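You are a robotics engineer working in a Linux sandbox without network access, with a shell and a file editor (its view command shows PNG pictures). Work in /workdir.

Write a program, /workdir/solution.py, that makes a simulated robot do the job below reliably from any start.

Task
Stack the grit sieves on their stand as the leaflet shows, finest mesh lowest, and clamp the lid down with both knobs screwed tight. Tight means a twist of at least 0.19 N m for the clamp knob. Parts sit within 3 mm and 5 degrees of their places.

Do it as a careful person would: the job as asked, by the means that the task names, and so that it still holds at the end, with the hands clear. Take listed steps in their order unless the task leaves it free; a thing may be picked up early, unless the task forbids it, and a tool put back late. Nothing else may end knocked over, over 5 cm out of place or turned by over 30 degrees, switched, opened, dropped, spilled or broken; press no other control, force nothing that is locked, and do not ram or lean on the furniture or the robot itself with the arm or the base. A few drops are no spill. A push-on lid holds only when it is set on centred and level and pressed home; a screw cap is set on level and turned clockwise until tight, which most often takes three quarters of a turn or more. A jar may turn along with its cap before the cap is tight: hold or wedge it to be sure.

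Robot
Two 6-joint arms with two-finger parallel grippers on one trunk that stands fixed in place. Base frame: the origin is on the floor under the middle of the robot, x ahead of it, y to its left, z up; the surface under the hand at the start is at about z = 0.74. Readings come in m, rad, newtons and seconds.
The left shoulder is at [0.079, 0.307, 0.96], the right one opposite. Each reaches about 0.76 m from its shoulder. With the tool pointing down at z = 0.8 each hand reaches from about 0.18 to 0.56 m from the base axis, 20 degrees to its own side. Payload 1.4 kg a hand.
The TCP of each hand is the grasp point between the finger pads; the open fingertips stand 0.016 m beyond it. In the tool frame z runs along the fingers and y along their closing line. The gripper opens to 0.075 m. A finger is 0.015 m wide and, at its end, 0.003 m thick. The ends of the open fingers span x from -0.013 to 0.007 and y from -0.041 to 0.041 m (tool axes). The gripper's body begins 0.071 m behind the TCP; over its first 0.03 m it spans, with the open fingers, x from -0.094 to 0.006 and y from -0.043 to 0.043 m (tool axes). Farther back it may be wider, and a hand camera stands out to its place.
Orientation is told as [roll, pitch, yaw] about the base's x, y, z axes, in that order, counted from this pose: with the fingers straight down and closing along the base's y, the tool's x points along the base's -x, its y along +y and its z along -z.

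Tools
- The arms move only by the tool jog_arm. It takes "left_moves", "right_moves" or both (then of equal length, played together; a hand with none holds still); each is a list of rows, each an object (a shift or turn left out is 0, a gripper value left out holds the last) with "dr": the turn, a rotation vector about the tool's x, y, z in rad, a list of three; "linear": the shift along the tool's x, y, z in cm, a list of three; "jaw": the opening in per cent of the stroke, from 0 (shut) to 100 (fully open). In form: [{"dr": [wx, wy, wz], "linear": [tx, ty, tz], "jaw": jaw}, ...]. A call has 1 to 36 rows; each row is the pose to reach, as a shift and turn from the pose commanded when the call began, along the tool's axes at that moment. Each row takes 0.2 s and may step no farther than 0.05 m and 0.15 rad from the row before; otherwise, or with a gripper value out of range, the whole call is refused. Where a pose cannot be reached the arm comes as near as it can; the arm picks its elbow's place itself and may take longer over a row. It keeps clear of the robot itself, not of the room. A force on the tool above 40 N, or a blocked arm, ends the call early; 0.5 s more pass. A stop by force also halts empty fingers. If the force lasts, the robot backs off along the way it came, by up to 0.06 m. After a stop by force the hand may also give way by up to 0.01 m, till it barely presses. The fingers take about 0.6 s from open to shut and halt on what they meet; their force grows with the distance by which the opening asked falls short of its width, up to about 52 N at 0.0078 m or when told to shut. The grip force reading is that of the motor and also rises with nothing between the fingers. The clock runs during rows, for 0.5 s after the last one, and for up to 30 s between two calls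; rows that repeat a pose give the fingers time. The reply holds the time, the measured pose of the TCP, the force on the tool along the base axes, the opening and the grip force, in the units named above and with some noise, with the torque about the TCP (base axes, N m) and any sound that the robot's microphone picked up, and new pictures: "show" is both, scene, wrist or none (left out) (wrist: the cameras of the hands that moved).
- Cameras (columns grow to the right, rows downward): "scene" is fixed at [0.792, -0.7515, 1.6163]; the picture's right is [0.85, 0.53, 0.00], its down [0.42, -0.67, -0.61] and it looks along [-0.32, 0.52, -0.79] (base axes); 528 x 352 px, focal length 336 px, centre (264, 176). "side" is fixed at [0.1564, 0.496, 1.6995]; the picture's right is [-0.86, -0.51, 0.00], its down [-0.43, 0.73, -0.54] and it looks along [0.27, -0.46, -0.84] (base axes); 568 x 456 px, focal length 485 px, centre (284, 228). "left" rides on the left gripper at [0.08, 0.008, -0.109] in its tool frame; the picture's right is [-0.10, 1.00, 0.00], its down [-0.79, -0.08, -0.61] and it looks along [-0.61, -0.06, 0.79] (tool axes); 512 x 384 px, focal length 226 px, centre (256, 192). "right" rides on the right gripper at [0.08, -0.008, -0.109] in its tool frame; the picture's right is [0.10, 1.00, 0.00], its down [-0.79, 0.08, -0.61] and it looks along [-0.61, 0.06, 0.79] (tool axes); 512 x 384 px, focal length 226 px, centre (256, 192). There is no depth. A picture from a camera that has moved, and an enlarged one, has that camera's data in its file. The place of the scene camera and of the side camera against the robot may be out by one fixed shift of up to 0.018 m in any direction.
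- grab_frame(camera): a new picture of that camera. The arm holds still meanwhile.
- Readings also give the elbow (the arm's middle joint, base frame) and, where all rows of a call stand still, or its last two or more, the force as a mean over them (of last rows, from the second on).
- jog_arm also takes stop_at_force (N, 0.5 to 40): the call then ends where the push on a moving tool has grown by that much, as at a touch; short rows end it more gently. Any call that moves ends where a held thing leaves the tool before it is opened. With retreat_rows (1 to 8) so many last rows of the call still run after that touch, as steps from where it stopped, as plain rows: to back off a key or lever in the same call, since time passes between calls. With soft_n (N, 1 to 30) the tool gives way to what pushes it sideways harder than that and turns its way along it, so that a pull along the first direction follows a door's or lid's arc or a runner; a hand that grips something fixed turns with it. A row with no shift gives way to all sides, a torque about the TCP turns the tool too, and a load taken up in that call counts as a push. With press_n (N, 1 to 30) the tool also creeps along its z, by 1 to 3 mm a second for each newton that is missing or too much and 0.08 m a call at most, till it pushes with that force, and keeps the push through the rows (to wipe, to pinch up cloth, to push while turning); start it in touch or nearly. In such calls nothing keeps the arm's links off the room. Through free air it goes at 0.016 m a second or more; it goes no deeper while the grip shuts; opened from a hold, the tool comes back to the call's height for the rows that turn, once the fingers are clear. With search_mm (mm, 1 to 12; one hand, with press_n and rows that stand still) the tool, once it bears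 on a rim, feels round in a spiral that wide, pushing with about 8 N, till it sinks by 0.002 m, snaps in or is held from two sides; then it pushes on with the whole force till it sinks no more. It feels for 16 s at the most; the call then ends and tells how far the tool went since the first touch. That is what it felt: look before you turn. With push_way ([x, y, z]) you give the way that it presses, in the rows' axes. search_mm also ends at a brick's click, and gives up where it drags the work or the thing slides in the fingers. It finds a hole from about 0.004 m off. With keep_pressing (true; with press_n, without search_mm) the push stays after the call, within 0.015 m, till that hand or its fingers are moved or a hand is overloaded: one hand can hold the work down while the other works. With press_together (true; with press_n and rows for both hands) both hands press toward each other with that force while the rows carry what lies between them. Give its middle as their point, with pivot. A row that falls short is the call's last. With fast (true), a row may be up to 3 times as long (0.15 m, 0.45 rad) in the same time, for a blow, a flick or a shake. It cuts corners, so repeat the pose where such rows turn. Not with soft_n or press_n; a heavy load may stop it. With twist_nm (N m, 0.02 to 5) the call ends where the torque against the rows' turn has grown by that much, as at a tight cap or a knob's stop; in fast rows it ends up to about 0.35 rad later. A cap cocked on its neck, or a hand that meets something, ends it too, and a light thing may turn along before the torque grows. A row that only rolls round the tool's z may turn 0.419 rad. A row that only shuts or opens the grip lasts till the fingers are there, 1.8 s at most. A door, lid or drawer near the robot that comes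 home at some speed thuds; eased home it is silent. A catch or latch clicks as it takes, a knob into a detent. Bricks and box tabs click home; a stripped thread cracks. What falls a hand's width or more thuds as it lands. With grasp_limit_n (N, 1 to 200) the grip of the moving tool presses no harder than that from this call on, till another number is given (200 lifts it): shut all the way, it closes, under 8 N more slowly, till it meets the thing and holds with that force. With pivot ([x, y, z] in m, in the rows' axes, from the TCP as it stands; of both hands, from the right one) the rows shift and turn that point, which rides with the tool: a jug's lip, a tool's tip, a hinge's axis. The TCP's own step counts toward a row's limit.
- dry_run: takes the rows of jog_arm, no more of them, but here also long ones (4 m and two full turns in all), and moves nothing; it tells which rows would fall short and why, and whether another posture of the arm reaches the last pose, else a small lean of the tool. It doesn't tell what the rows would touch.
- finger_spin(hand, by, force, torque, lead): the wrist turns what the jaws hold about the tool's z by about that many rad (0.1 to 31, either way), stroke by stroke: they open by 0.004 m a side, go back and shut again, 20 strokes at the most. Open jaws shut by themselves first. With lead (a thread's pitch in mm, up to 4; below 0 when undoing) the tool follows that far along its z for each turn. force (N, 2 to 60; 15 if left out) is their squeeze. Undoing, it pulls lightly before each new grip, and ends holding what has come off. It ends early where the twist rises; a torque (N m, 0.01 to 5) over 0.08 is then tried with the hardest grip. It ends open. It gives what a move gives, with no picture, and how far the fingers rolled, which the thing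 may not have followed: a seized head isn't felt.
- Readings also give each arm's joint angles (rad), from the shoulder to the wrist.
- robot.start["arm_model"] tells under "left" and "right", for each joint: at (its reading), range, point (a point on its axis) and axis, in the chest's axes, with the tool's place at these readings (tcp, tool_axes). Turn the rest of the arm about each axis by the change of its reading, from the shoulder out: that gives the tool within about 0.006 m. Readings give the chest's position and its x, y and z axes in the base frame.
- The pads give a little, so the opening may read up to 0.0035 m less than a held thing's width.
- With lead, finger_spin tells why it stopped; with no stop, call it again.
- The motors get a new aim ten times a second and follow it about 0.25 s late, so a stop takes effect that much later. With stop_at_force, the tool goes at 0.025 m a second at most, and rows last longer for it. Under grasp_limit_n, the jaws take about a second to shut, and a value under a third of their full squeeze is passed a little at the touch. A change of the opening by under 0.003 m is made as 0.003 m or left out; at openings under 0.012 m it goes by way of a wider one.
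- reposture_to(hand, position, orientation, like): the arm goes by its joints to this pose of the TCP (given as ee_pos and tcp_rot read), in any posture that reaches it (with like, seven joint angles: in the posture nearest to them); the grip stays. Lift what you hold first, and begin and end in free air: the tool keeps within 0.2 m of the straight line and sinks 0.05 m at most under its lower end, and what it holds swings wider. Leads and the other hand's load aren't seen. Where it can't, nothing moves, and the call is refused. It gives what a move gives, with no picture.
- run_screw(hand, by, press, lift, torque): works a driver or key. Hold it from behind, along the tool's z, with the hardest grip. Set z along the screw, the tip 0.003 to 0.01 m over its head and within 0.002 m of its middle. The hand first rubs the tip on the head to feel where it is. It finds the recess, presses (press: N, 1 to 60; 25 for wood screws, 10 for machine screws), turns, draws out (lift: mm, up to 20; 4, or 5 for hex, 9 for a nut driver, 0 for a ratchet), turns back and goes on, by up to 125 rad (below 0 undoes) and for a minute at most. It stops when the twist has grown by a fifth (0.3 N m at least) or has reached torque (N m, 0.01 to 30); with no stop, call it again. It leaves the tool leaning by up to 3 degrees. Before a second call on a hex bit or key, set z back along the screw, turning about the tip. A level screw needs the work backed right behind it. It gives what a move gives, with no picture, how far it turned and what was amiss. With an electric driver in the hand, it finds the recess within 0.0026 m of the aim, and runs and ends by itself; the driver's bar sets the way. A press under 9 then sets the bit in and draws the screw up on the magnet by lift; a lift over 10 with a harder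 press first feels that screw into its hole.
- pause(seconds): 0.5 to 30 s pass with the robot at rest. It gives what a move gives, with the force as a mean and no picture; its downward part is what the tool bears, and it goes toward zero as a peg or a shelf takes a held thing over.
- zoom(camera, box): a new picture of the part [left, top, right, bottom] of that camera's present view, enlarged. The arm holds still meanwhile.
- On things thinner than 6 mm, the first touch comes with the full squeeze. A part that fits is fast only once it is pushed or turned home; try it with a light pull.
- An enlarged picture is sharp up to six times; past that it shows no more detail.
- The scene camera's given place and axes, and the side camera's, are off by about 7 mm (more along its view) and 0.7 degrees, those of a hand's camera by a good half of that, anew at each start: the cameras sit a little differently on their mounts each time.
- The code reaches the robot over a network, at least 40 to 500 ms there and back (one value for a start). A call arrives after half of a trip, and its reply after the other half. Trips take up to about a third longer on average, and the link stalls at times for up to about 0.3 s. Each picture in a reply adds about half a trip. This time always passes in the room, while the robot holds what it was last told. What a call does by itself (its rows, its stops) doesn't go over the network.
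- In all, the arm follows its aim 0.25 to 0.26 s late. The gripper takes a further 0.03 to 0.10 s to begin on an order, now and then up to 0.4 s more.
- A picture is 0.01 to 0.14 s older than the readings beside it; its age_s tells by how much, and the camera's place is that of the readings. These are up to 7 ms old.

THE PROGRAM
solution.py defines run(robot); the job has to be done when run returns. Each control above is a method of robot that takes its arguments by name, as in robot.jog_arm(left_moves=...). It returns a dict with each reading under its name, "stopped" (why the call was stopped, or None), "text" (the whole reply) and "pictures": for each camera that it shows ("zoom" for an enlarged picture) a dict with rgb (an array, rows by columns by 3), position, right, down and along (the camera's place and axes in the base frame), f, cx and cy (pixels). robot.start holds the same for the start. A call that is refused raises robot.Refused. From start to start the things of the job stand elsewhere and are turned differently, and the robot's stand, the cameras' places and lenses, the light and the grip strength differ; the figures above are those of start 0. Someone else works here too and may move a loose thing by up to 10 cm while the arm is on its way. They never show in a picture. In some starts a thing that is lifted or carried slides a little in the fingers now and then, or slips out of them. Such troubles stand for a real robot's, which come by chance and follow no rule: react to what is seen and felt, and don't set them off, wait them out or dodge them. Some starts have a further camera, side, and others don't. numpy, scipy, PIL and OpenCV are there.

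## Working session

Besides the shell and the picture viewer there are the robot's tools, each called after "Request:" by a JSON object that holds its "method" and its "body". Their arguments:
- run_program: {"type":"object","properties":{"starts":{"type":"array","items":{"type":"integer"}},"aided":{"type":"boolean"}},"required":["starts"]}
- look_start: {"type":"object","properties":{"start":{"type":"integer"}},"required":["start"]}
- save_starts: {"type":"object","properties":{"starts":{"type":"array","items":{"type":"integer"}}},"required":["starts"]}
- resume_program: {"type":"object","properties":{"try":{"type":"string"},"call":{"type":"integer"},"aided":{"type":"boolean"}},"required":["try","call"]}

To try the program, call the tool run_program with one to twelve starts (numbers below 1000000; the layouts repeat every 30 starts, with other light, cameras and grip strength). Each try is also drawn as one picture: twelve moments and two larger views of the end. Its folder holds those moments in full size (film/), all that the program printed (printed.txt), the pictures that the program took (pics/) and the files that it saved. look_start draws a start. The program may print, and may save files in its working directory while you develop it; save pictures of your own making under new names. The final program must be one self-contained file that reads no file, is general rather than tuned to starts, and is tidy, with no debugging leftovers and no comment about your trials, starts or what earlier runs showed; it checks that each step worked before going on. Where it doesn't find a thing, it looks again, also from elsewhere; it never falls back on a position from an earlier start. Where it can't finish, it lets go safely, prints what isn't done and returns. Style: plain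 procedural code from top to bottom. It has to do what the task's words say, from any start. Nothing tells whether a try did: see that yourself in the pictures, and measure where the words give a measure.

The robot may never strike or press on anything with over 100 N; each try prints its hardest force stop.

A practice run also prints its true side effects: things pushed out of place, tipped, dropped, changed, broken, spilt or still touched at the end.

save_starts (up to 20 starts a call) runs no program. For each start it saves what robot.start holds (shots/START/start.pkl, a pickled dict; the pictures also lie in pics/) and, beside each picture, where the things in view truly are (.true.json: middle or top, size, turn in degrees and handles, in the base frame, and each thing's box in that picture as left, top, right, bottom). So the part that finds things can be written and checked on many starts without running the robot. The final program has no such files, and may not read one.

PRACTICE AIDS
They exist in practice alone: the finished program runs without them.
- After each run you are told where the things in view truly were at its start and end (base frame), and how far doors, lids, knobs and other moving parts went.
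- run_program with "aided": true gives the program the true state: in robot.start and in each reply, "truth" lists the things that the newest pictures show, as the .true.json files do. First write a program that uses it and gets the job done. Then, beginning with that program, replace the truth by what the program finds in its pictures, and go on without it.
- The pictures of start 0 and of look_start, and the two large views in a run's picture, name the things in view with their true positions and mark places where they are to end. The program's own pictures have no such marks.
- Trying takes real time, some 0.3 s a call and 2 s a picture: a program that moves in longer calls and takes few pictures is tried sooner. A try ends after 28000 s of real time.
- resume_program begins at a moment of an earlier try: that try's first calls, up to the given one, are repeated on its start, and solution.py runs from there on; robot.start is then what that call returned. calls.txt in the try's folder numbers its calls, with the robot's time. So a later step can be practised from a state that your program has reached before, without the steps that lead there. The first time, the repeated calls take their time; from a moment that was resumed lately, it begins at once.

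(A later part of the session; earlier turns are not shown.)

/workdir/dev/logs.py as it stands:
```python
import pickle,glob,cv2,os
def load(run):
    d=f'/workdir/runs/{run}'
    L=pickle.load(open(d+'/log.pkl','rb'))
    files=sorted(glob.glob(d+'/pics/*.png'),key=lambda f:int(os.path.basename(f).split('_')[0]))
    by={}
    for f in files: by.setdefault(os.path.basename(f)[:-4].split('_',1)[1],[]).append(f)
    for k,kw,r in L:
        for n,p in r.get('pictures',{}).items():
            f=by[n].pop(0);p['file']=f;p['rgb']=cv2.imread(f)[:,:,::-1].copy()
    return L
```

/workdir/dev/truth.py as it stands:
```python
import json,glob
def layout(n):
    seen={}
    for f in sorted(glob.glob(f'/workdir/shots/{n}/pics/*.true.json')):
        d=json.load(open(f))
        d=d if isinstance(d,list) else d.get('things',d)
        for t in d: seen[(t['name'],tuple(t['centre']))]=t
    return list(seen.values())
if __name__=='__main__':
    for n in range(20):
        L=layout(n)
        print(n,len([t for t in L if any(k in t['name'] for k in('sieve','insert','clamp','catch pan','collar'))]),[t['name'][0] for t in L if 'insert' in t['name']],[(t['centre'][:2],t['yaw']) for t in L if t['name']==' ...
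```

Request:
{"method": "run_program", "body": {"starts": [31,33,34,36,40,43,44,47,49,42,45,48], "aided": true}}

```text
start 31: the program ran to its end; ended at 1471 s after 700 calls; force stops 0; side effects: none; picture: runs/021_start31/film.png
truly, at the start (base frame, m): sieve stand middle [0.504, -0.221, 0.863], turned 9.0 degrees; catch pan middle [0.364, -0.056, 0.757], turned -74.0 degrees; sieve frame middle [0.52, -0.064, 0.758], turned -24.0 degrees; red mesh insert middle [0.451, -0.377, 0.752], turned 23.0 degrees; sieve frame middle [0.44, 0.071, 0.758], turned -103.0 degrees; yellow mesh insert middle [0.308, -0.578, 0.752], turned -81.0 degrees; sieve frame middle [0.468, 0.21, 0.758], turned 141.0 degrees; green mesh insert middle [0.276, -0.208, 0.752], turned 51.0 degrees; sieve frame middle [0.306, 0.072, 0.758], turned -78.0 degrees; blue mesh insert middle [0.498, -0.547, 0.752], turned -136.0 degrees; filling collar middle [0.297, 0.236, 0.762], turned 112.0 degrees; sieve lid middle [0.334, -0.76, 0.755], turned -156.0 degrees; clamp bar middle [0.259, -0.379, 0.746], turned 78.0 degrees; clamp knob middle [0.388, -0.632, 0.747], turned 25.0 degrees; clamp knob middle [0.395, -0.492, 0.747], turned -157.0 degrees; leaflet middle [0.728, -0.365, 0.873], turned -89.0 degrees
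truly, at the end (base frame, m): sieve stand middle [0.504, -0.221, 0.863], turned 9.0 degrees; catch pan middle [0.504, -0.221, 0.773], turned -115.0 degrees; sieve frame middle [0.504, -0.221, 0.8], turned -63.0 degrees; red mesh insert middle [0.503, -0.221, 0.802], turned -25.0 degrees; sieve frame middle [0.505, -0.221, 0.828], turned -145.0 degrees; yellow mesh insert middle [0.504, -0.222, 0.83], turned 84.0 degrees; sieve frame middle [0.503, -0.22, 0.884], turned 67.0 degrees; green mesh insert middle [0.505, -0.221, 0.858], turned -85.0 degrees; sieve frame middle [0.504, -0.221, 0.856], turned -114.0 degrees; blue mesh insert middle [0.504, -0.221, 0.886], turned -16.0 degrees; filling collar middle [0.503, -0.221, 0.916], turned 49.0 degrees; sieve lid middle [0.504, -0.221, 0.945], turned -81.0 degrees; clamp bar middle [0.504, -0.221, 0.967], turned -172.0 degrees; clamp knob middle [0.427, -0.233, 0.98], turned 67.0 degrees; clamp knob middle [0.581, -0.209, 0.98], turned -133.0 degrees; small pink houseleek middle [0.336, 0.694, 0.772], turned -90.0 degrees
The sieves are stacked and clamped.

start 33: the program ran to its end; ended at 1483 s after 722 calls; force stops 0; side effects: none; picture: runs/021_start33/film.png
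truly, at the start (base frame, m): sieve stand middle [0.535, 0.049, 0.863], turned -139.0 degrees; catch pan middle [0.464, 0.227, 0.757], turned -77.0 degrees; sieve frame middle [0.478, 0.399, 0.758], turned 112.0 degrees; red mesh insert middle [0.522, -0.126, 0.752], turned -95.0 degrees; sieve frame middle [0.605, 0.3, 0.758], turned -2.0 degrees; yellow mesh insert middle [0.417, -0.425, 0.752], turned 37.0 degrees; sieve frame middle [0.325, 0.482, 0.758], turned -144.0 degrees; green mesh insert middle [0.295, -0.184, 0.752], turned -145.0 degrees; sieve frame middle [0.304, 0.098, 0.758], turned -145.0 degrees; blue mesh insert middle [0.476, -0.258, 0.752], turned -173.0 degrees; filling collar middle [0.279, 0.339, 0.762], turned 85.0 degrees; sieve lid middle [0.578, -0.417, 0.755], turned 177.0 degrees; clamp bar middle [0.388, 0.048, 0.746], turned -90.0 degrees; clamp knob middle [0.604, -0.124, 0.747], turned -58.0 degrees; clamp knob middle [0.441, -0.113, 0.747], turned 106.0 degrees
truly, at the end (base frame, m): sieve stand middle [0.535, 0.049, 0.863], turned -139.0 degrees; catch pan middle [0.535, 0.05, 0.773], turned -68.0 degrees; sieve frame middle [0.536, 0.049, 0.856], turned 116.0 degrees; red mesh insert middle [0.535, 0.048, 0.802], turned -124.0 degrees; sieve frame middle [0.535, 0.048, 0.828], turned 10.0 degrees; yellow mesh insert middle [0.534, 0.047, 0.83], turned 47.0 degrees; sieve frame middle [0.535, 0.049, 0.884], turned 175.0 degrees; green mesh insert middle [0.535, 0.049, 0.858], turned -115.0 degrees; sieve frame middle [0.535, 0.049, 0.8], turned -100.0 degrees; blue mesh insert middle [0.535, 0.049, 0.886], turned -129.0 degrees; filling collar middle [0.535, 0.049, 0.916], turned 117.0 degrees; sieve lid middle [0.535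, 0.049, 0.945], turned -138.0 degrees; clamp bar middle [0.534, 0.049, 0.967], turned -139.0 degrees; clamp knob middle [0.594, 0.1, 0.98], turned -52.0 degrees; clamp knob middle [0.476, -0.002, 0.98], turned 98.0 degrees
The sieves are stacked and clamped.

start 34: the program ran to its end; ended at 1304 s after 701 calls; force stops 0; side effects: none; picture: runs/021_start34/film.png
truly, at the start (base frame, m): sieve stand middle [0.471, -0.285, 0.863], turned -180.0 degrees; catch pan middle [0.424, -0.126, 0.757], turned -86.0 degrees; sieve frame middle [0.543, -0.122, 0.758], turned 31.0 degrees; red mesh insert middle [0.421, -0.418, 0.752], turned 8.0 degrees; sieve frame middle [0.585, 0.025, 0.758], turned 4.0 degrees; yellow mesh insert middle [0.351, -0.517, 0.752], turned -89.0 degrees; sieve frame middle [0.619, 0.184, 0.758], turned 24.0 degrees; green mesh insert middle [0.413, -0.746, 0.752], turned 179.0 degrees; sieve frame middle [0.372, 0.056, 0.758], turned 8.0 degrees; blue mesh insert middle [0.533, -0.494, 0.752], turned 62.0 degrees; filling collar middle [0.385, 0.186, 0.762], turned -140.0 degrees; sieve lid middle [0.515, -0.774, 0.755], turned -7.0 degrees; clamp bar middle [0.297, -0.236, 0.746], turned -71.0 degrees; clamp knob middle [0.561, -0.678, 0.747], turned 10.0 degrees; clamp knob middle [0.44, -0.638, 0.747], turned -137.0 degrees; small blue echeveria middle [0.386, 0.571, 0.77], turned -90.0 degrees
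truly, at the end (base frame, m): sieve stand middle [0.471, -0.285, 0.863], turned -180.0 degrees; catch pan middle [0.472, -0.285, 0.773], turned -99.0 degrees; sieve frame middle [0.472, -0.286, 0.8], turned 34.0 degrees; red mesh insert middle [0.473, -0.286, 0.802], turned 98.0 degrees; sieve frame middle [0.472, -0.286, 0.828], turned -60.0 degrees; yellow mesh insert middle [0.472, -0.286, 0.83], turned 39.0 degrees; sieve frame middle [0.472, -0.284, 0.884], turned -38.0 degrees; green mesh insert middle [0.472, -0.284, 0.858], turned 156.0 degrees; sieve frame middle [0.472, -0.285, 0.856], turned -36.0 degrees; blue mesh insert middle [0.473, -0.285, 0.886], turned 15.0 degrees; filling collar middle [0.472, -0.285, 0.916], turned 171.0 degrees; sieve lid middle [0.471, -0.285, 0.945], turned -15.0 degrees; clamp bar middle [0.472, -0.285, 0.967], turned 0.0 degrees; clamp knob middle [0.393, -0.285, 0.98], turned 36.0 degrees; clamp knob middle [0.549, -0.285, 0.98], turned -125.0 degrees; small blue echeveria middle [0.386, 0.571, 0.77], turned -90.0 degrees
The sieves are stacked and clamped.

start 36: the program ran to its end; ended at 1377 s after 678 calls; force stops 0; side effects: none; picture: runs/021_start36/film.png
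truly, at the start (base frame, m): sieve stand middle [0.477, 0.054, 0.863], turned -85.0 degrees; catch pan middle [0.247, 0.158, 0.757], turned -172.0 degrees; sieve frame middle [0.464, 0.225, 0.758], turned -76.0 degrees; red mesh insert middle [0.47, -0.128, 0.752], turned -95.0 degrees; sieve frame middle [0.304, 0.275, 0.758], turned 110.0 degrees; yellow mesh insert middle [0.294, -0.347, 0.752], turned -163.0 degrees; sieve frame middle [0.559, 0.513, 0.758], turned -124.0 degrees; green mesh insert middle [0.365, -0.165, 0.752], turned -178.0 degrees; sieve frame middle [0.455, 0.35, 0.758], turned -176.0 degrees; blue mesh insert middle [0.46, -0.234, 0.752], turned -88.0 degrees; filling collar middle [0.328, 0.465, 0.762], turned -65.0 degrees; sieve lid middle [0.248, -0.142, 0.755], turned -79.0 degrees; clamp bar middle [0.348, 0.074, 0.746], turned -81.0 degrees; clamp knob middle [0.615, -0.301, 0.747], turned -95.0 degrees; clamp knob middle [0.323, -0.24, 0.747], turned -63.0 degrees; leaflet middle [0.707, -0.022, 0.873], turned -102.0 degrees
truly, at the end (base frame, m): sieve stand middle [0.477, 0.054, 0.863], turned -85.0 degrees; catch pan middle [0.478, 0.053, 0.773], turned 76.0 degrees; sieve frame middle [0.478, 0.053, 0.8], turned -97.0 degrees; red mesh insert middle [0.477, 0.054, 0.802], turned -103.0 degrees; sieve frame middle [0.477, 0.053, 0.828], turned 17.0 degrees; yellow mesh insert middle [0.476, 0.053, 0.83], turned -95.0 degrees; sieve frame middle [0.477, 0.054, 0.884], turned 135.0 degrees; green mesh insert middle [0.477, 0.053, 0.858], turned -126.0 degrees; sieve frame middle [0.478, 0.053, 0.856], turned 121.0 degrees; blue mesh insert middle [0.477, 0.054, 0.886], turned -73.0 degrees; filling collar middle [0.477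, 0.054, 0.916], turned -127.0 degrees; sieve lid middle [0.478, 0.054, 0.945], turned -35.0 degrees; clamp bar middle [0.478, 0.055, 0.967], turned -85.0 degrees; clamp knob middle [0.471, 0.132, 0.98], turned -68.0 degrees; clamp knob middle [0.484, -0.024, 0.98], turned -79.0 degrees
The sieves are stacked and clamped.

start 40: the program ran to its end; ended at 1319 s after 714 calls; force stops 0; side effects: none; picture: runs/021_start40/film.png
truly, at the start (base frame, m): sieve stand middle [0.488, 0.143, 0.863], turned 145.0 degrees; catch pan middle [0.265, 0.194, 0.757], turned -90.0 degrees; sieve frame middle [0.488, 0.345, 0.758], turned -175.0 degrees; red mesh insert middle [0.441, -0.019, 0.752], turned -89.0 degrees; sieve frame middle [0.255, 0.451, 0.758], turned -7.0 degrees; yellow mesh insert middle [0.253, 0.076, 0.752], turned 94.0 degrees; sieve frame middle [0.318, 0.329, 0.758], turned -7.0 degrees; green mesh insert middle [0.298, -0.238, 0.752], turned 156.0 degrees; sieve frame middle [0.495, 0.475, 0.758], turned -15.0 degrees; blue mesh insert middle [0.43, -0.188, 0.752], turned -131.0 degrees; filling collar middle [0.393, 0.605, 0.762], turned -155.0 degrees; sieve lid middle [0.474, -0.34, 0.755], turned -81.0 degrees; clamp bar middle [0.336, 0.15, 0.746], turned -90.0 degrees; clamp knob middle [0.367, -0.077, 0.747], turned 179.0 degrees; clamp knob middle [0.32, -0.012, 0.747], turned 100.0 degrees
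truly, at the end (base frame, m): sieve stand middle [0.488, 0.143, 0.863], turned 144.0 degrees; catch pan middle [0.488, 0.144, 0.773], turned -169.0 degrees; sieve frame middle [0.488, 0.143, 0.8], turned 166.0 degrees; red mesh insert middle [0.489, 0.143, 0.802], turned -112.0 degrees; sieve frame middle [0.489, 0.143, 0.884], turned 5.0 degrees; yellow mesh insert middle [0.487, 0.143, 0.83], turned -137.0 degrees; sieve frame middle [0.488, 0.144, 0.828], turned -47.0 degrees; green mesh insert middle [0.488, 0.144, 0.858], turned -91.0 degrees; sieve frame middle [0.488, 0.144, 0.856], turned -67.0 degrees; blue mesh insert middle [0.488, 0.143, 0.886], turned -105.0 degrees; filling collar middle [0.489, 0.142, 0.916], turned 146.0 degrees; sieve lid middle [0.488, 0.142, 0.945], turned -30.0 degrees; clamp bar middle [0.487, 0.144, 0.967], turned -36.0 degrees; clamp knob middle [0.425, 0.189, 0.98], turned -162.0 degrees; clamp knob middle [0.551, 0.098, 0.98], turned 113.0 degrees
The sieves are stacked and clamped.

start 43: the program ran to its end; ended at 1298 s after 662 calls; force stops 0; side effects: none; picture: runs/021_start43/film.png
truly, at the start (base frame, m): sieve stand middle [0.496, 0.1, 0.863], turned -90.0 degrees; catch pan middle [0.31, 0.263, 0.757], turned 8.0 degrees; sieve frame middle [0.45, 0.265, 0.758], turned -95.0 degrees; red mesh insert middle [0.312, -0.149, 0.752], turned -10.0 degrees; sieve frame middle [0.626, 0.101, 0.758], turned 89.0 degrees; yellow mesh insert middle [0.528, -0.297, 0.752], turned 42.0 degrees; sieve frame middle [0.597, 0.326, 0.758], turned 166.0 degrees; green mesh insert middle [0.426, -0.152, 0.752], turned -121.0 degrees; sieve frame middle [0.362, 0.386, 0.758], turned 153.0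 degrees; blue mesh insert middle [0.33, -0.299, 0.752], turned -126.0 degrees; filling collar middle [0.682, 0.493, 0.762], turned 171.0 degrees; sieve lid middle [0.673, -0.298, 0.755], turned 161.0 degrees; clamp bar middle [0.335, 0.023, 0.746], turned 62.0 degrees; clamp knob middle [0.557, -0.122, 0.747], turned 139.0 degrees; clamp knob middle [0.43, -0.41, 0.747], turned 102.0 degrees
truly, at the end (base frame, m): sieve stand middle [0.496, 0.1, 0.863], turned -90.0 degrees; catch pan middle [0.496, 0.1, 0.773], turned -20.0 degrees; sieve frame middle [0.496, 0.1, 0.828], turned -142.0 degrees; red mesh insert middle [0.495, 0.101, 0.802], turned 49.0 degrees; sieve frame middle [0.496, 0.1, 0.8], turned 49.0 degrees; yellow mesh insert middle [0.497, 0.1, 0.83], turned 54.0 degrees; sieve frame middle [0.496, 0.1, 0.856], turned 113.0 degrees; green mesh insert middle [0.496, 0.1, 0.858], turned -86.0 degrees; sieve frame middle [0.496, 0.1, 0.884], turned 57.0 degrees; blue mesh insert middle [0.496, 0.101, 0.886], turned -67.0 degrees; filling collar middle [0.496, 0.1, 0.916], turned 129.0 degrees; sieve lid middle [0.496, 0.099, 0.945], turned -161.0 degrees; clamp bar middle [0.497, 0.099, 0.967], turned 90.0 degrees; clamp knob middle [0.496, 0.022, 0.98], turned 136.0 degrees; clamp knob middle [0.496, 0.178, 0.98], turned 165.0 degrees
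The sieves are stacked and clamped.

start 44: the program ran to its end; ended at 1454 s after 759 calls; force stops 0; side effects: none; picture: runs/021_start44/film.png
truly, at the start (base frame, m): sieve stand middle [0.5, -0.171, 0.863], turned -160.0 degrees; catch pan middle [0.256, -0.142, 0.757], turned -70.0 degrees; sieve frame middle [0.501, 0.013, 0.758], turned -102.0 degrees; red mesh insert middle [0.424, -0.368, 0.752], turned -95.0 degrees; sieve frame middle [0.557, 0.131, 0.758], turned -99.0 degrees; yellow mesh insert middle [0.421, -0.54, 0.752], turned 149.0 degrees; sieve frame middle [0.602, 0.261, 0.758], turned -177.0 degrees; green mesh insert middle [0.278, -0.453, 0.752], turned 33.0 degrees; sieve frame middle [0.352, 0.094, 0.758], turned -52.0 degrees; blue mesh insert middle [0.564, -0.498, 0.752], turned 146.0 degrees; filling collar middle [0.3, 0.251, 0.762], turned -16.0 degrees; sieve lid middle [0.586, -0.633, 0.755], turned -103.0 degrees; clamp bar middle [0.351, -0.149, 0.746], turned -88.0 degrees; clamp knob middle [0.284, -0.564, 0.747], turned 41.0 degrees; clamp knob middle [0.291, -0.356, 0.747], turned -75.0 degrees
truly, at the end (base frame, m): sieve stand middle [0.5, -0.171, 0.863], turned -160.0 degrees; catch pan middle [0.5, -0.171, 0.773], turned 0.0 degrees; sieve frame middle [0.5, -0.17, 0.8], turned -140.0 degrees; red mesh insert middle [0.5, -0.17, 0.802], turned 18.0 degrees; sieve frame middle [0.5, -0.17, 0.856], turned -120.0 degrees; yellow mesh insert middle [0.501, -0.169, 0.83], turned 104.0 degrees; sieve frame middle [0.499, -0.171, 0.884], turned 148.0 degrees; green mesh insert middle [0.5, -0.171, 0.858], turned 25.0 degrees; sieve frame middle [0.5, -0.169, 0.828], turned -101.0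 degrees; blue mesh insert middle [0.5, -0.17, 0.886], turned 117.0 degrees; filling collar middle [0.499, -0.172, 0.916], turned -71.0 degrees; sieve lid middle [0.5, -0.172, 0.945], turned -51.0 degrees; clamp bar middle [0.5, -0.172, 0.967], turned -161.0 degrees; clamp knob middle [0.426, -0.198, 0.98], turned 88.0 degrees; clamp knob middle [0.573, -0.145, 0.98], turned -18.0 degrees; small blue echeveria middle [0.336, 0.721, 0.77], turned -90.0 degrees
The sieves are stacked and clamped.

start 47: the program ran to its end; ended at 1483 s after 661 calls; force stops 0; side effects: none; picture: runs/021_start47/film.png
truly, at the start (base frame, m): sieve stand middle [0.487, 0.142, 0.863], turned -102.0 degrees; catch pan middle [0.259, 0.265, 0.757], turned -90.0 degrees; sieve frame middle [0.396, 0.327, 0.758], turned 166.0 degrees; red mesh insert middle [0.307, -0.288, 0.752], turned 154.0 degrees; sieve frame middle [0.526, 0.463, 0.758], turned -89.0 degrees; yellow mesh insert middle [0.262, -0.093, 0.752], turned -88.0 degrees; sieve frame middle [0.581, 0.617, 0.758], turned 95.0 degrees; green mesh insert middle [0.523, -0.11, 0.752], turned 1.0 degrees; sieve frame middle [0.275, 0.401, 0.758], turned 3.0 degrees; blue mesh insert middle [0.407, -0.079, 0.752], turned 85.0 degrees; filling collar middle [0.3, 0.586, 0.762], turned -74.0 degrees; sieve lid middle [0.606, -0.261, 0.755], turned -76.0 degrees; clamp bar middle [0.293, 0.107, 0.746], turned -79.0 degrees; clamp knob middle [0.454, -0.282, 0.747], turned 123.0 degrees; clamp knob middle [0.327, -0.166, 0.747], turned 175.0 degrees
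truly, at the end (base frame, m): sieve stand middle [0.487, 0.142, 0.863], turned -102.0 degrees; catch pan middle [0.487, 0.143, 0.773], turned -136.0 degrees; sieve frame middle [0.487, 0.143, 0.8], turned 111.0 degrees; red mesh insert middle [0.488, 0.142, 0.802], turned -168.0 degrees; sieve frame middle [0.488, 0.142, 0.828], turned 178.0 degrees; yellow mesh insert middle [0.487, 0.142, 0.83], turned -42.0 degrees; sieve frame middle [0.488, 0.143, 0.884], turned 30.0 degrees; green mesh insert middle [0.487, 0.141, 0.858], turned 29.0 degrees; sieve frame middle [0.487, 0.142, 0.856], turned -114.0 degrees; blue mesh insert middle [0.488, 0.143, 0.886], turned 114.0 degrees; filling collar middle [0.487, 0.143, 0.916], turned -175.0 degrees; sieve lid middle [0.487, 0.143, 0.945], turned -31.0 degrees; clamp bar middle [0.486, 0.142, 0.967], turned -103.0 degrees; clamp knob middle [0.47, 0.066, 0.98], turned 148.0 degrees; clamp knob middle [0.504, 0.218, 0.98], turned -161.0 degrees
The sieves are stacked and clamped.

start 49: the program ran to its end; ended at 213 s after 87 calls; force stops 0; side effects: none; picture: runs/021_start49/film.png
truly, at the start (base frame, m): sieve stand middle [0.459, -0.263, 0.863], turned -8.0 degrees; catch pan middle [0.317, 0.059, 0.757], turned 1.0 degrees; sieve frame middle [0.518, -0.109, 0.758], turned -98.0 degrees; red mesh insert middle [0.455, -0.451, 0.752], turned 33.0 degrees; sieve frame middle [0.461, 0.17, 0.758], turned 128.0 degrees; yellow mesh insert middle [0.212, -0.543, 0.752], turned -80.0 degrees; sieve frame middle [0.45, 0.304, 0.758], turned 88.0 degrees; green mesh insert middle [0.219, -0.36, 0.752], turned 13.0 degrees; sieve frame middle [0.204, 0.087, 0.758], turned 161.0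 degrees; blue mesh insert middle [0.328, -0.453, 0.752], turned -80.0 degrees; filling collar middle [0.305, 0.296, 0.762], turned 117.0 degrees; sieve lid middle [0.42, -0.671, 0.755], turned -153.0 degrees; clamp bar middle [0.266, -0.206, 0.746], turned -65.0 degrees; clamp knob middle [0.272, -0.672, 0.747], turned -25.0 degrees; clamp knob middle [0.322, -0.616, 0.747], turned 121.0 degrees; small blue echeveria middle [0.286, 0.671, 0.77], turned -90.0 degrees
truly, at the end (base frame, m): sieve stand middle [0.459, -0.263, 0.863], turned -8.0 degrees; catch pan middle [0.317, 0.059, 0.757], turned 1.0 degrees; sieve frame middle [0.518, -0.109, 0.758], turned -98.0 degrees; red mesh insert middle [0.455, -0.451, 0.752], turned 33.0 degrees; sieve frame middle [0.461, 0.17, 0.758], turned 128.0 degrees; yellow mesh insert middle [0.212, -0.543, 0.752], turned -80.0 degrees; sieve frame middle [0.45, 0.304, 0.758], turned 88.0 degrees; green mesh insert middle [0.219, -0.36, 0.752], turned 13.0 degrees; sieve frame middle [0.204, 0.087, 0.758], turned 161.0 degrees; blue mesh insert middle [0.328, -0.453, 0.752], turned -80.0 degrees; filling collar middle [0.305, 0.296, 0.762], turned 117.0 degrees; sieve lid middle [0.42, -0.671, 0.755], turned -153.0 degrees; clamp bar middle [0.266, -0.206, 0.746], turned -65.0 degrees; clamp knob middle [0.272, -0.672, 0.747], turned -25.0 degrees; clamp knob middle [0.322, -0.616, 0.747], turned 121.0 degrees; small blue echeveria middle [0.286, 0.671, 0.77], turned -90.0 degrees
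Not done: could not find: lid

start 42: the program ran to its end; ended at 1238 s after 633 calls; force stops 0; side effects: none; picture: runs/021_start42/film.png
truly, at the start (base frame, m): sieve stand middle [0.513, 0.11, 0.863], turned 58.0 degrees; catch pan middle [0.47, 0.288, 0.757], turned -83.0 degrees; sieve frame middle [0.593, 0.356, 0.758], turned -1.0 degrees; red mesh insert middle [0.307, -0.093, 0.752], turned 158.0 degrees; sieve frame middle [0.348, 0.436, 0.758], turned 81.0 degrees; yellow mesh insert middle [0.567, -0.109, 0.752], turned -58.0 degrees; sieve frame middle [0.602, 0.557, 0.758], turned 4.0 degrees; green mesh insert middle [0.343, 0.058, 0.752], turned -68.0 degrees; sieve frame middle [0.48, 0.424, 0.758], turned 71.0 degrees; blue mesh insert middle [0.347, -0.315, 0.752], turned -176.0 degrees; filling collar middle [0.373, 0.578, 0.762], turned 126.0 degrees; sieve lid middle [0.728, -0.165, 0.755], turned -110.0 degrees; clamp bar middle [0.306, 0.23, 0.746], turned 101.0 degrees; clamp knob middle [0.431, -0.203, 0.747], turned -49.0 degrees; clamp knob middle [0.39, -0.051, 0.747], turned -97.0 degrees
truly, at the end (base frame, m): sieve stand middle [0.513, 0.11, 0.863], turned 58.0 degrees; catch pan middle [0.514, 0.109, 0.773], turned -72.0 degrees; sieve frame middle [0.515, 0.109, 0.8], turned 1.0 degrees; red mesh insert middle [0.515, 0.109, 0.802], turned -172.0 degrees; sieve frame middle [0.514, 0.11, 0.856], turned 87.0 degrees; yellow mesh insert middle [0.515, 0.109, 0.83], turned -51.0 degrees; sieve frame middle [0.514, 0.11, 0.884], turned -24.0 degrees; green mesh insert middle [0.514, 0.11, 0.858], turned -54.0 degrees; sieve frame middle [0.515, 0.109, 0.828], turned 84.0 degrees; blue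 mesh insert middle [0.514, 0.111, 0.886], turned -139.0 degrees; filling collar middle [0.513, 0.11, 0.916], turned 95.0 degrees; sieve lid middle [0.512, 0.11, 0.945], turned -72.0 degrees; clamp bar middle [0.512, 0.111, 0.967], turned 58.0 degrees; clamp knob middle [0.472, 0.044, 0.98], turned -40.0 degrees; clamp knob middle [0.554, 0.176, 0.98], turned -84.0 degrees
The sieves are stacked and clamped.

start 45: the program ran to its end; ended at 855 s after 469 calls; force stops 0; side effects: none; picture: runs/021_start45/film.png
truly, at the start (base frame, m): sieve stand middle [0.579, 0.003, 0.863], turned -87.0 degrees; catch pan middle [0.399, 0.209, 0.757], turned -91.0 degrees; sieve frame middle [0.533, 0.181, 0.758], turned -85.0 degrees; red mesh insert middle [0.565, -0.176, 0.752], turned -76.0 degrees; sieve frame middle [0.571, 0.326, 0.758], turned 73.0 degrees; yellow mesh insert middle [0.4, -0.379, 0.752], turned 104.0 degrees; sieve frame middle [0.49, 0.516, 0.758], turned 33.0 degrees; green mesh insert middle [0.399, -0.191, 0.752], turned -116.0 degrees; sieve frame middle [0.457, 0.039, 0.758], turned 180.0 degrees; blue mesh insert middle [0.524, -0.284, 0.752], turned -103.0 degrees; filling collar middle [0.391, 0.362, 0.762], turned -126.0 degrees; sieve lid middle [0.532, -0.41, 0.755], turned -34.0 degrees; clamp bar middle [0.341, -0.009, 0.746], turned -113.0 degrees; clamp knob middle [0.374, -0.303, 0.747], turned -89.0 degrees; clamp knob middle [0.305, -0.214, 0.747], turned 11.0 degrees
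truly, at the end (base frame, m): sieve stand middle [0.579, 0.003, 0.863], turned -87.0 degrees; catch pan middle [0.579, 0.003, 0.773], turned -119.0 degrees; sieve frame middle [0.58, 0.004, 0.828], turned -110.0 degrees; red mesh insert middle [0.58, 0.003, 0.802], turned -90.0 degrees; sieve frame middle [0.579, 0.003, 0.856], turned 44.0 degrees; yellow mesh insert middle [0.58, 0.004, 0.83], turned 134.0 degrees; sieve frame middle [0.578, 0.004, 0.884], turned -5.0 degrees; green mesh insert middle [0.58, 0.004, 0.858], turned -116.0 degrees; sieve frame middle [0.58, 0.003, 0.8], turned 162.0 degrees; blue mesh insert middle [0.578, 0.004, 0.886], turned -65.0 degrees; filling collar middle [0.577, 0.004, 0.916], turned -172.0 degrees; sieve lid middle [0.576, 0.003, 0.945], turned 11.0 degrees; clamp bar middle [0.543, 0.009, 0.947], turned -89.0 degrees; clamp knob middle [0.374, -0.303, 0.747], turned -89.0 degrees; clamp knob middle [0.305, -0.214, 0.747], turned 11.0 degrees
Not done: could not seat the bar

start 48: the program ran to its end; ended at 1412 s after 730 calls; force stops 0; side effects: none; picture: runs/021_start48/film.png
truly, at the start (base frame, m): sieve stand middle [0.557, 0.003, 0.863], turned -95.0 degrees; catch pan middle [0.374, 0.168, 0.757], turned 71.0 degrees; sieve frame middle [0.488, 0.187, 0.758], turned -88.0 degrees; red mesh insert middle [0.575, -0.167, 0.752], turned 162.0 degrees; sieve frame middle [0.5, 0.326, 0.758], turned -119.0 degrees; yellow mesh insert middle [0.457, -0.18, 0.752], turned 142.0 degrees; sieve frame middle [0.647, 0.399, 0.758], turned -164.0 degrees; green mesh insert middle [0.33, -0.179, 0.752], turned 15.0 degrees; sieve frame middle [0.3, 0.282, 0.758], turned -179.0 degrees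; blue mesh insert middle [0.54, -0.291, 0.752], turned 89.0 degrees; filling collar middle [0.368, 0.446, 0.762], turned 91.0 degrees; sieve lid middle [0.505, -0.405, 0.755], turned 46.0 degrees; clamp bar middle [0.374, -0.029, 0.746], turned -38.0 degrees; clamp knob middle [0.355, -0.431, 0.747], turned -145.0 degrees; clamp knob middle [0.372, -0.346, 0.747], turned 141.0 degrees
truly, at the end (base frame, m): sieve stand middle [0.557, 0.003, 0.863], turned -95.0 degrees; catch pan middle [0.558, 0.003, 0.773], turned 70.0 degrees; sieve frame middle [0.558, 0.003, 0.8], turned -141.0 degrees; red mesh insert middle [0.559, 0.003, 0.802], turned 155.0 degrees; sieve frame middle [0.558, 0.003, 0.828], turned 178.0 degrees; yellow mesh insert middle [0.557, 0.003, 0.83], turned 172.0 degrees; sieve frame middle [0.558, 0.003, 0.884], turned 142.0 degrees; green mesh insert middle [0.558, 0.002, 0.858], turned 60.0 degrees; sieve frame middle [0.557, 0.003, 0.856], turned 135.0 degrees; blue mesh insert middle [0.558, 0.005, 0.886], turned 103.0 degrees; filling collar middle [0.558, 0.003, 0.916], turned 34.0 degrees; sieve lid middle [0.557, 0.003, 0.945], turned 76.0 degrees; clamp bar middle [0.556, 0.003, 0.967], turned 85.0 degrees; clamp knob middle [0.551, -0.074, 0.98], turned -115.0 degrees; clamp knob middle [0.564, 0.081, 0.98], turned -165.0 degrees
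The sieves are stacked and clamped.
```

```bash
cd /workdir/dev; grep -v "^[0-9]*   jog" ../runs/021_start45/trace.txt | tail -42 | cut -c1-220; echo; grep -v "^[0-9]*   jog" ../runs/021_start49/trace.txt | tail | cut -c1-200
```

```text
423   see stand sc 0.66 sh 0.12 d [-3.6 -0.5 0.6] tilt 0.3 sd [0.3 0.3 0.1] v0423_216.jpg
425   see bar sc 0.76 sh 0.73 d [-0.1 0.4 0.5] tilt 0.2 sd [0.1 0.3 0.1] v0425_217.jpg
425   see bar sc 0.77 sh 0.73 d [-0.1 0.4 0.5] tilt 0.2 sd [0.1 0.3 0.1] v0425_218.jpg
425 miss [-0.8 1.1 10.9] tilt 0.217 yaw 0.767
429   see bar sc 0.82 sh 0.60 d [-0 -0.2 -0.6] tilt 0.6 sd [0.1 0.3 0.2] v0429_219.jpg
429   see bar sc 0.82 sh 0.59 d [-0 -0.3 -0.7] tilt 0.7 sd [0.1 0.3 0.2] v0429_220.jpg
429 miss [-0 0.1 -2.1] tilt 0.636 yaw -0.263
430 rock [-1.1 -1.3 7.8]
432   see bar sc 0.79 sh 0.57 d [-0 -0.2 0] tilt 1.1 sd [0 0.3 0.2] v0432_221.jpg
432   see bar sc 0.79 sh 0.57 d [-0 -0.2 0] tilt 1.1 sd [0 0.3 0.2] v0432_222.jpg
432 down [-2.2 1.0 8.1] tilt 1.1
434 aside [-0 -0 -0]
437   see stand sc 0.60 sh 0.12 d [-3.8 -0.4 0.5] tilt 0.2 sd [0.3 0.4 0.1] v0437_223.jpg
439   see bar sc 0.75 sh 0.73 d [0 0.4 0.6] tilt 0.5 sd [0.1 0.4 0.1] v0439_224.jpg
439   see bar sc 0.75 sh 0.73 d [0 0.4 0.6] tilt 0.5 sd [0.1 0.4 0.1] v0439_225.jpg
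439 miss [1.3 0.6 10.4] tilt 0.514 yaw 0.362
443   see bar sc 0.85 sh 0.55 d [0.1 -0.1 -0.2] tilt 0.4 sd [0.1 0.3 0.1] v0443_226.jpg
443   see bar sc 0.85 sh 0.56 d [0.1 -0.1 -0.2] tilt 0.4 sd [0.1 0.3 0.1] v0443_227.jpg
443 miss [1.0 0.9 -1.8] tilt 0.426 yaw 0.269
445   see bar sc 0.85 sh 0.59 d [-0 -0.1 -0] tilt 0.3 sd [0.1 0.3 0.1] v0445_228.jpg
445   see bar sc 0.85 sh 0.59 d [-0 -0.1 -0] tilt 0.3 sd [0.1 0.3 0.1] v0445_229.jpg
445 miss [-0.1 -0.2 -0.3] tilt 0.268 yaw -0.152
446 rock [0.7 -1.7 4.9]
448   see bar sc 0.87 sh 0.53 d [0 -0.2 -0.2] tilt 2.1 sd [0 0.3 0.2] v0448_230.jpg
448   see bar sc 0.87 sh 0.53 d [0 -0.2 -0.2] tilt 2.1 sd [0 0.3 0.2] v0448_231.jpg
448 down [0.6 -1.2 4.3] tilt 2.1
450 aside [-0 -0 -0]
453   see stand sc 0.57 sh 0.12 d [-3.7 -0.3 0.1] tilt 0.2 sd [0.3 0.4 0.1] v0453_232.jpg
455   see bar sc 0.77 sh 0.73 d [-0 0.4 0.4] tilt 0.6 sd [0.1 0.3 0.1] v0455_233.jpg
455   see bar sc 0.77 sh 0.73 d [-0 0.4 0.4] tilt 0.6 sd [0.1 0.3 0.1] v0455_234.jpg
455 miss [-0.2 -2.7 12.5] tilt 0.589 yaw 0.508
459   see bar sc 0.86 sh 0.53 d [0.1 -0.1 -0.3] tilt 0.4 sd [0.1 0.3 0.1] v0459_235.jpg
459   see bar sc 0.86 sh 0.54 d [0.1 -0.1 -0.3] tilt 0.3 sd [0.1 0.3 0.1] v0459_236.jpg
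459 miss [-0.5 0.5 -2.1] tilt 0.365 yaw -0.0255
461   see bar sc 0.82 sh 0.58 d [-0 -0.1 -0] tilt 0.3 sd [0.1 0.3 0.2] v0461_237.jpg
461   see bar sc 0.83 sh 0.58 d [-0 -0 -0] tilt 0.3 sd [0.1 0.3 0.2] v0461_238.jpg
461 miss [-0.5 -0.1 -0.6] tilt 0.269 yaw -0.081
462 rock [-0.4 -1.0 8.8]
464   see bar sc 0.83 sh 0.47 d [-0 -0.1 -0.1] tilt 1.4 sd [0.1 0.3 0.1] v0464_239.jpg
464   see bar sc 0.83 sh 0.47 d [-0 -0.1 -0.1] tilt 1.4 sd [0.1 0.3 0.1] v0464_240.jpg
464 down [-2.5 -0.4 9.0] tilt 1.4
469 real time 1343.9 cpu 114.1

5 eye left 0.809 [-5.0 -0.698 5.4]
28 eye right 0.833 [-1.6 -2.6 5.4]
87 real time 409.4 cpu 92.2
```

```bash
cd /workdir/dev && cat lib.py ms.py; ls ../runs/021_start49 ../runs/021_start49/pics | head -20
```

```text
import sys,pickle,glob,os,time
sys.path.insert(0,'/workdir/dev')
for _f in sorted(glob.glob('/workdir/dev/src/*.py')):
    exec(compile(open(_f).read(),_f,'exec'))
from logs import load
from truth import layout
np.set_printoptions(precision=4,suppress=True,linewidth=170)
NAME={'sieve stand':'stand','catch pan':'pan','sieve frame':'frame','filling collar':'collar','sieve lid':'lid','clamp bar':'bar','clamp knob':'knob'}
for c in ('red','yellow','green','blue'): NAME[c+' mesh insert']=c+' insert'
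def truth_parts(tr):
    return [(NAME[t['name']],upright(*t['centre'][:2],t['foot_top_z'][0],np.radians(t['yaw']))) for t in tr if t['name'] in NAME]
def overlay(view,items,k=1,mask=True):
    im=cv2.resize(view.rgb[:,:,::-1].astype(np.uint8),None,fx=k,fy=k,interpolation=cv2.INTER_CUBIC)
    if mask:
        cs,_=cv2.findContours(cv2.resize((view.free<.5).astype(np.uint8),None,fx=k,fy=k),cv2.RETR_LIST,cv2.CHAIN_APPROX_NONE)
        cv2.drawContours(im,cs,-1,(255,0,255),1)
    for shape,T,col,*cov in items:
        uv=pixels(view,seen_edges(view,shape,T,cov[0] if cov else ())[0])
        for a in (uv+.5)*k-.5: cv2.circle(im,tuple(np.round(a*16).astype(int)),10,col,-1,cv2.LINE_AA,4)
    return im
def grid_save(ims,nc,path='/tmp/m.png'):
    ims=list(ims)
    while len(ims)%nc: ims.append(ims[0]*0)
    cv2.imwrite(path,np.vstack([np.hstack(ims[i:i+nc]) for i in range(0,len(ims),nc)]))
def sights(run):
    """yields (record, view, covers) of a run's traced sights"""
    L=load(run);at,S=pickle.load(open(f'/workdir/runs/{run}/sights.pkl','rb'))
    for s in S:
        s=Record(**s)
        def view(s=s):
            v=make_view(L[s.call-at][2]['pictures']['zoom']);hide_gripper(v,inv(s.eye),s.width+.002*bool(s.held));return v
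        s.view=view;s.cov=[(SHAPES[k],T) for k,T in s.covers]
        yield s
def raw(run):
    """log (no pixels) and sights of a run; truth(call) gives the newest truth list"""
    L=pickle.load(open(f'/workdir/runs/{run}/log.pkl','rb'));at,S=pickle.load(open(f'/workdir/runs/{run}/sights.pkl','rb'))
    def truth(call,name,near):
        for c in range(call-at,-1,-1):
            ts=[t for t in L[c][2].get('truth') or [] if NAME.get(t['name'])==name]
            if ts:
                t=min(ts,key=lambda t:np.linalg.norm(np.r_[t['centre'][:2],t['foot_top_z'][0]]-near));return np.r_[t['centre'][:2],t['foot_top_z'][0]],t
    return L,[Record(**s) for s in S],truth
import sys,glob,cv2,numpy as np
"""python ms.py cols scale run:no,no,.. ... : montage of traced views by their serial numbers"""
nc,k=int(sys.argv[1]),float(sys.argv[2]);ims=[]
for a in sys.argv[3:]:
    run,nos=a.split(':')
    for no in nos.split(','):
        f,=glob.glob(f'/workdir/runs/{run}/v*_{no}.jpg')
        im=cv2.resize(cv2.imread(f),(int(512*k),int(384*k)),interpolation=cv2.INTER_AREA if k<1 else cv2.INTER_CUBIC);cv2.putText(im,run[4:]+' '+f.split('/')[-1][1:-4],(3,14),0,.5,(0,255,255),1);ims.append(im)
while len(ims)%nc: ims.append(ims[0]*0)
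cv2.imwrite('/tmp/m.png',np.vstack([np.hstack(ims[i:i+nc]) for i in range(0,len(ims),nc)]))
../runs/021_start49:
calls.txt
film
film.png
job0086.pkl
log.pkl
pics
printed.txt
sights.pkl
solution.py
trace.txt

../runs/021_start49/pics:
000_left.json
000_left.png
000_right.json
000_right.png
000_scene.json
000_scene.png
000_side.json
```

```bash
cd /workdir/dev && grep -v "^[0-9]*   jog" ../runs/021_start45/trace.txt | sed -n '/plan bar/,$p' | grep -v "see bar" | head -50 | cut -c1-200; tail -6 ../runs/021_start45/trace.txt | cut -c1-250; python ms.py 3 1 021_start45:223,226,230,232,237,239
```

```text
352 plan bar left stops 1 ease 0.627 0.7 pitch 40.0 off [-0.068 0] to [0.588 0.001 0.96]
361 width 23.2
368 down [2.5 -2.8 0.6] tilt 0.357
371 plan bar left stops 0 ease 0.558 0.461 pitch 80.0 off [-0.069 0] to [0.59 -0 0.961]
378 width 23.4
381 aside [-0 -0 -0]
384   see stand sc 0.51 sh 0.14 d [-3.4 -0.6 -0.1] tilt 0.2 sd [0.4 0.3 0.1] v0384_195.jpg
386 miss [4.6 -1.5 16.9] tilt 1.0 yaw 1.1
389 miss [-0.3 -0.3 -0.8] tilt 0.77 yaw -0.139
390 rock [-2.5 -2.4 9.1]
392 down [-3.1 1.4 9.3] tilt 1.4
394 aside [-0 -0 0]
397   see stand sc 0.67 sh 0.12 d [-3.4 0.2 -0.1] tilt 0.2 sd [0.3 0.4 0.1] v0397_202.jpg
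399 miss [1.6 -0.4 7.4] tilt 0.286 yaw 0.703
401 miss [-0 -0.2 0.8] tilt 0.364 yaw 0.219
402 rock [-1.8 -2.4 9.5]
404 down [-2.7 -0.9 9.0] tilt 1.7
406 aside [-0 -0 -0]
409   see stand sc 0.57 sh 0.12 d [-3.5 -0.1 -0.1] tilt 0.2 sd [0.4 0.4 0.1] v0409_209.jpg
411 miss [0.2 2.7 9.4] tilt 0.149 yaw 0.404
415 miss [0.1 -0.5 -2.0] tilt 0.454 yaw -0.0509
416 rock [-0.9 -1.4 6.7]
418 down [-1.6 -0.9 5.3] tilt 0.765
420 aside [-0 -0 -0]
423   see stand sc 0.66 sh 0.12 d [-3.6 -0.5 0.6] tilt 0.3 sd [0.3 0.3 0.1] v0423_216.jpg
425 miss [-0.8 1.1 10.9] tilt 0.217 yaw 0.767
429 miss [-0 0.1 -2.1] tilt 0.636 yaw -0.263
430 rock [-1.1 -1.3 7.8]
432 down [-2.2 1.0 8.1] tilt 1.1
434 aside [-0 -0 -0]
437   see stand sc 0.60 sh 0.12 d [-3.8 -0.4 0.5] tilt 0.2 sd [0.3 0.4 0.1] v0437_223.jpg
439 miss [1.3 0.6 10.4] tilt 0.514 yaw 0.362
443 miss [1.0 0.9 -1.8] tilt 0.426 yaw 0.269
445 miss [-0.1 -0.2 -0.3] tilt 0.268 yaw -0.152
446 rock [0.7 -1.7 4.9]
448 down [0.6 -1.2 4.3] tilt 2.1
450 aside [-0 -0 -0]
453   see stand sc 0.57 sh 0.12 d [-3.7 -0.3 0.1] tilt 0.2 sd [0.3 0.4 0.1] v0453_232.jpg
455 miss [-0.2 -2.7 12.5] tilt 0.589 yaw 0.508
459 miss [-0.5 0.5 -2.1] tilt 0.365 yaw -0.0255
461 miss [-0.5 -0.1 -0.6] tilt 0.269 yaw -0.081
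462 rock [-0.4 -1.0 8.8]
464 down [-2.5 -0.4 9.0] tilt 1.4
469 real time 1343.9 cpu 114.1
465   jog l 3 None  err [-1.2 -0.2 -9.0] F [0.4 -0.1 -1.2] M [0.1 -0.02 0.01] w 23.4 
466   jog l 28 None {'stop_at_force': 6} err [0 -0 247.6] F [-0.2 0.2 2.9] M [0.08 0 -0.01] w 23.4 stopped in row 3 (left hand): the force on the tool changed by as much as was asked; the commanded pose now li
467   jog l 4 0.0394  err [-0.4 0.7 -0.6] F [0.3 -0.3 0.4] M [-0.02 -0.02 -0.01] w 39.4 
468   jog l 8 None  err [1.1 -2.4 -0.1] F [1.7 0 0.6] M [0.01 -0.02 -0.06] w 39.4 
469   jog l 25 None  err [1.3 -1.7 2.6] F [-0.4 0 0.9] M [-0.03 -0.04 -0.02] w 39.4 
469 real time 1343.9 cpu 114.1
```

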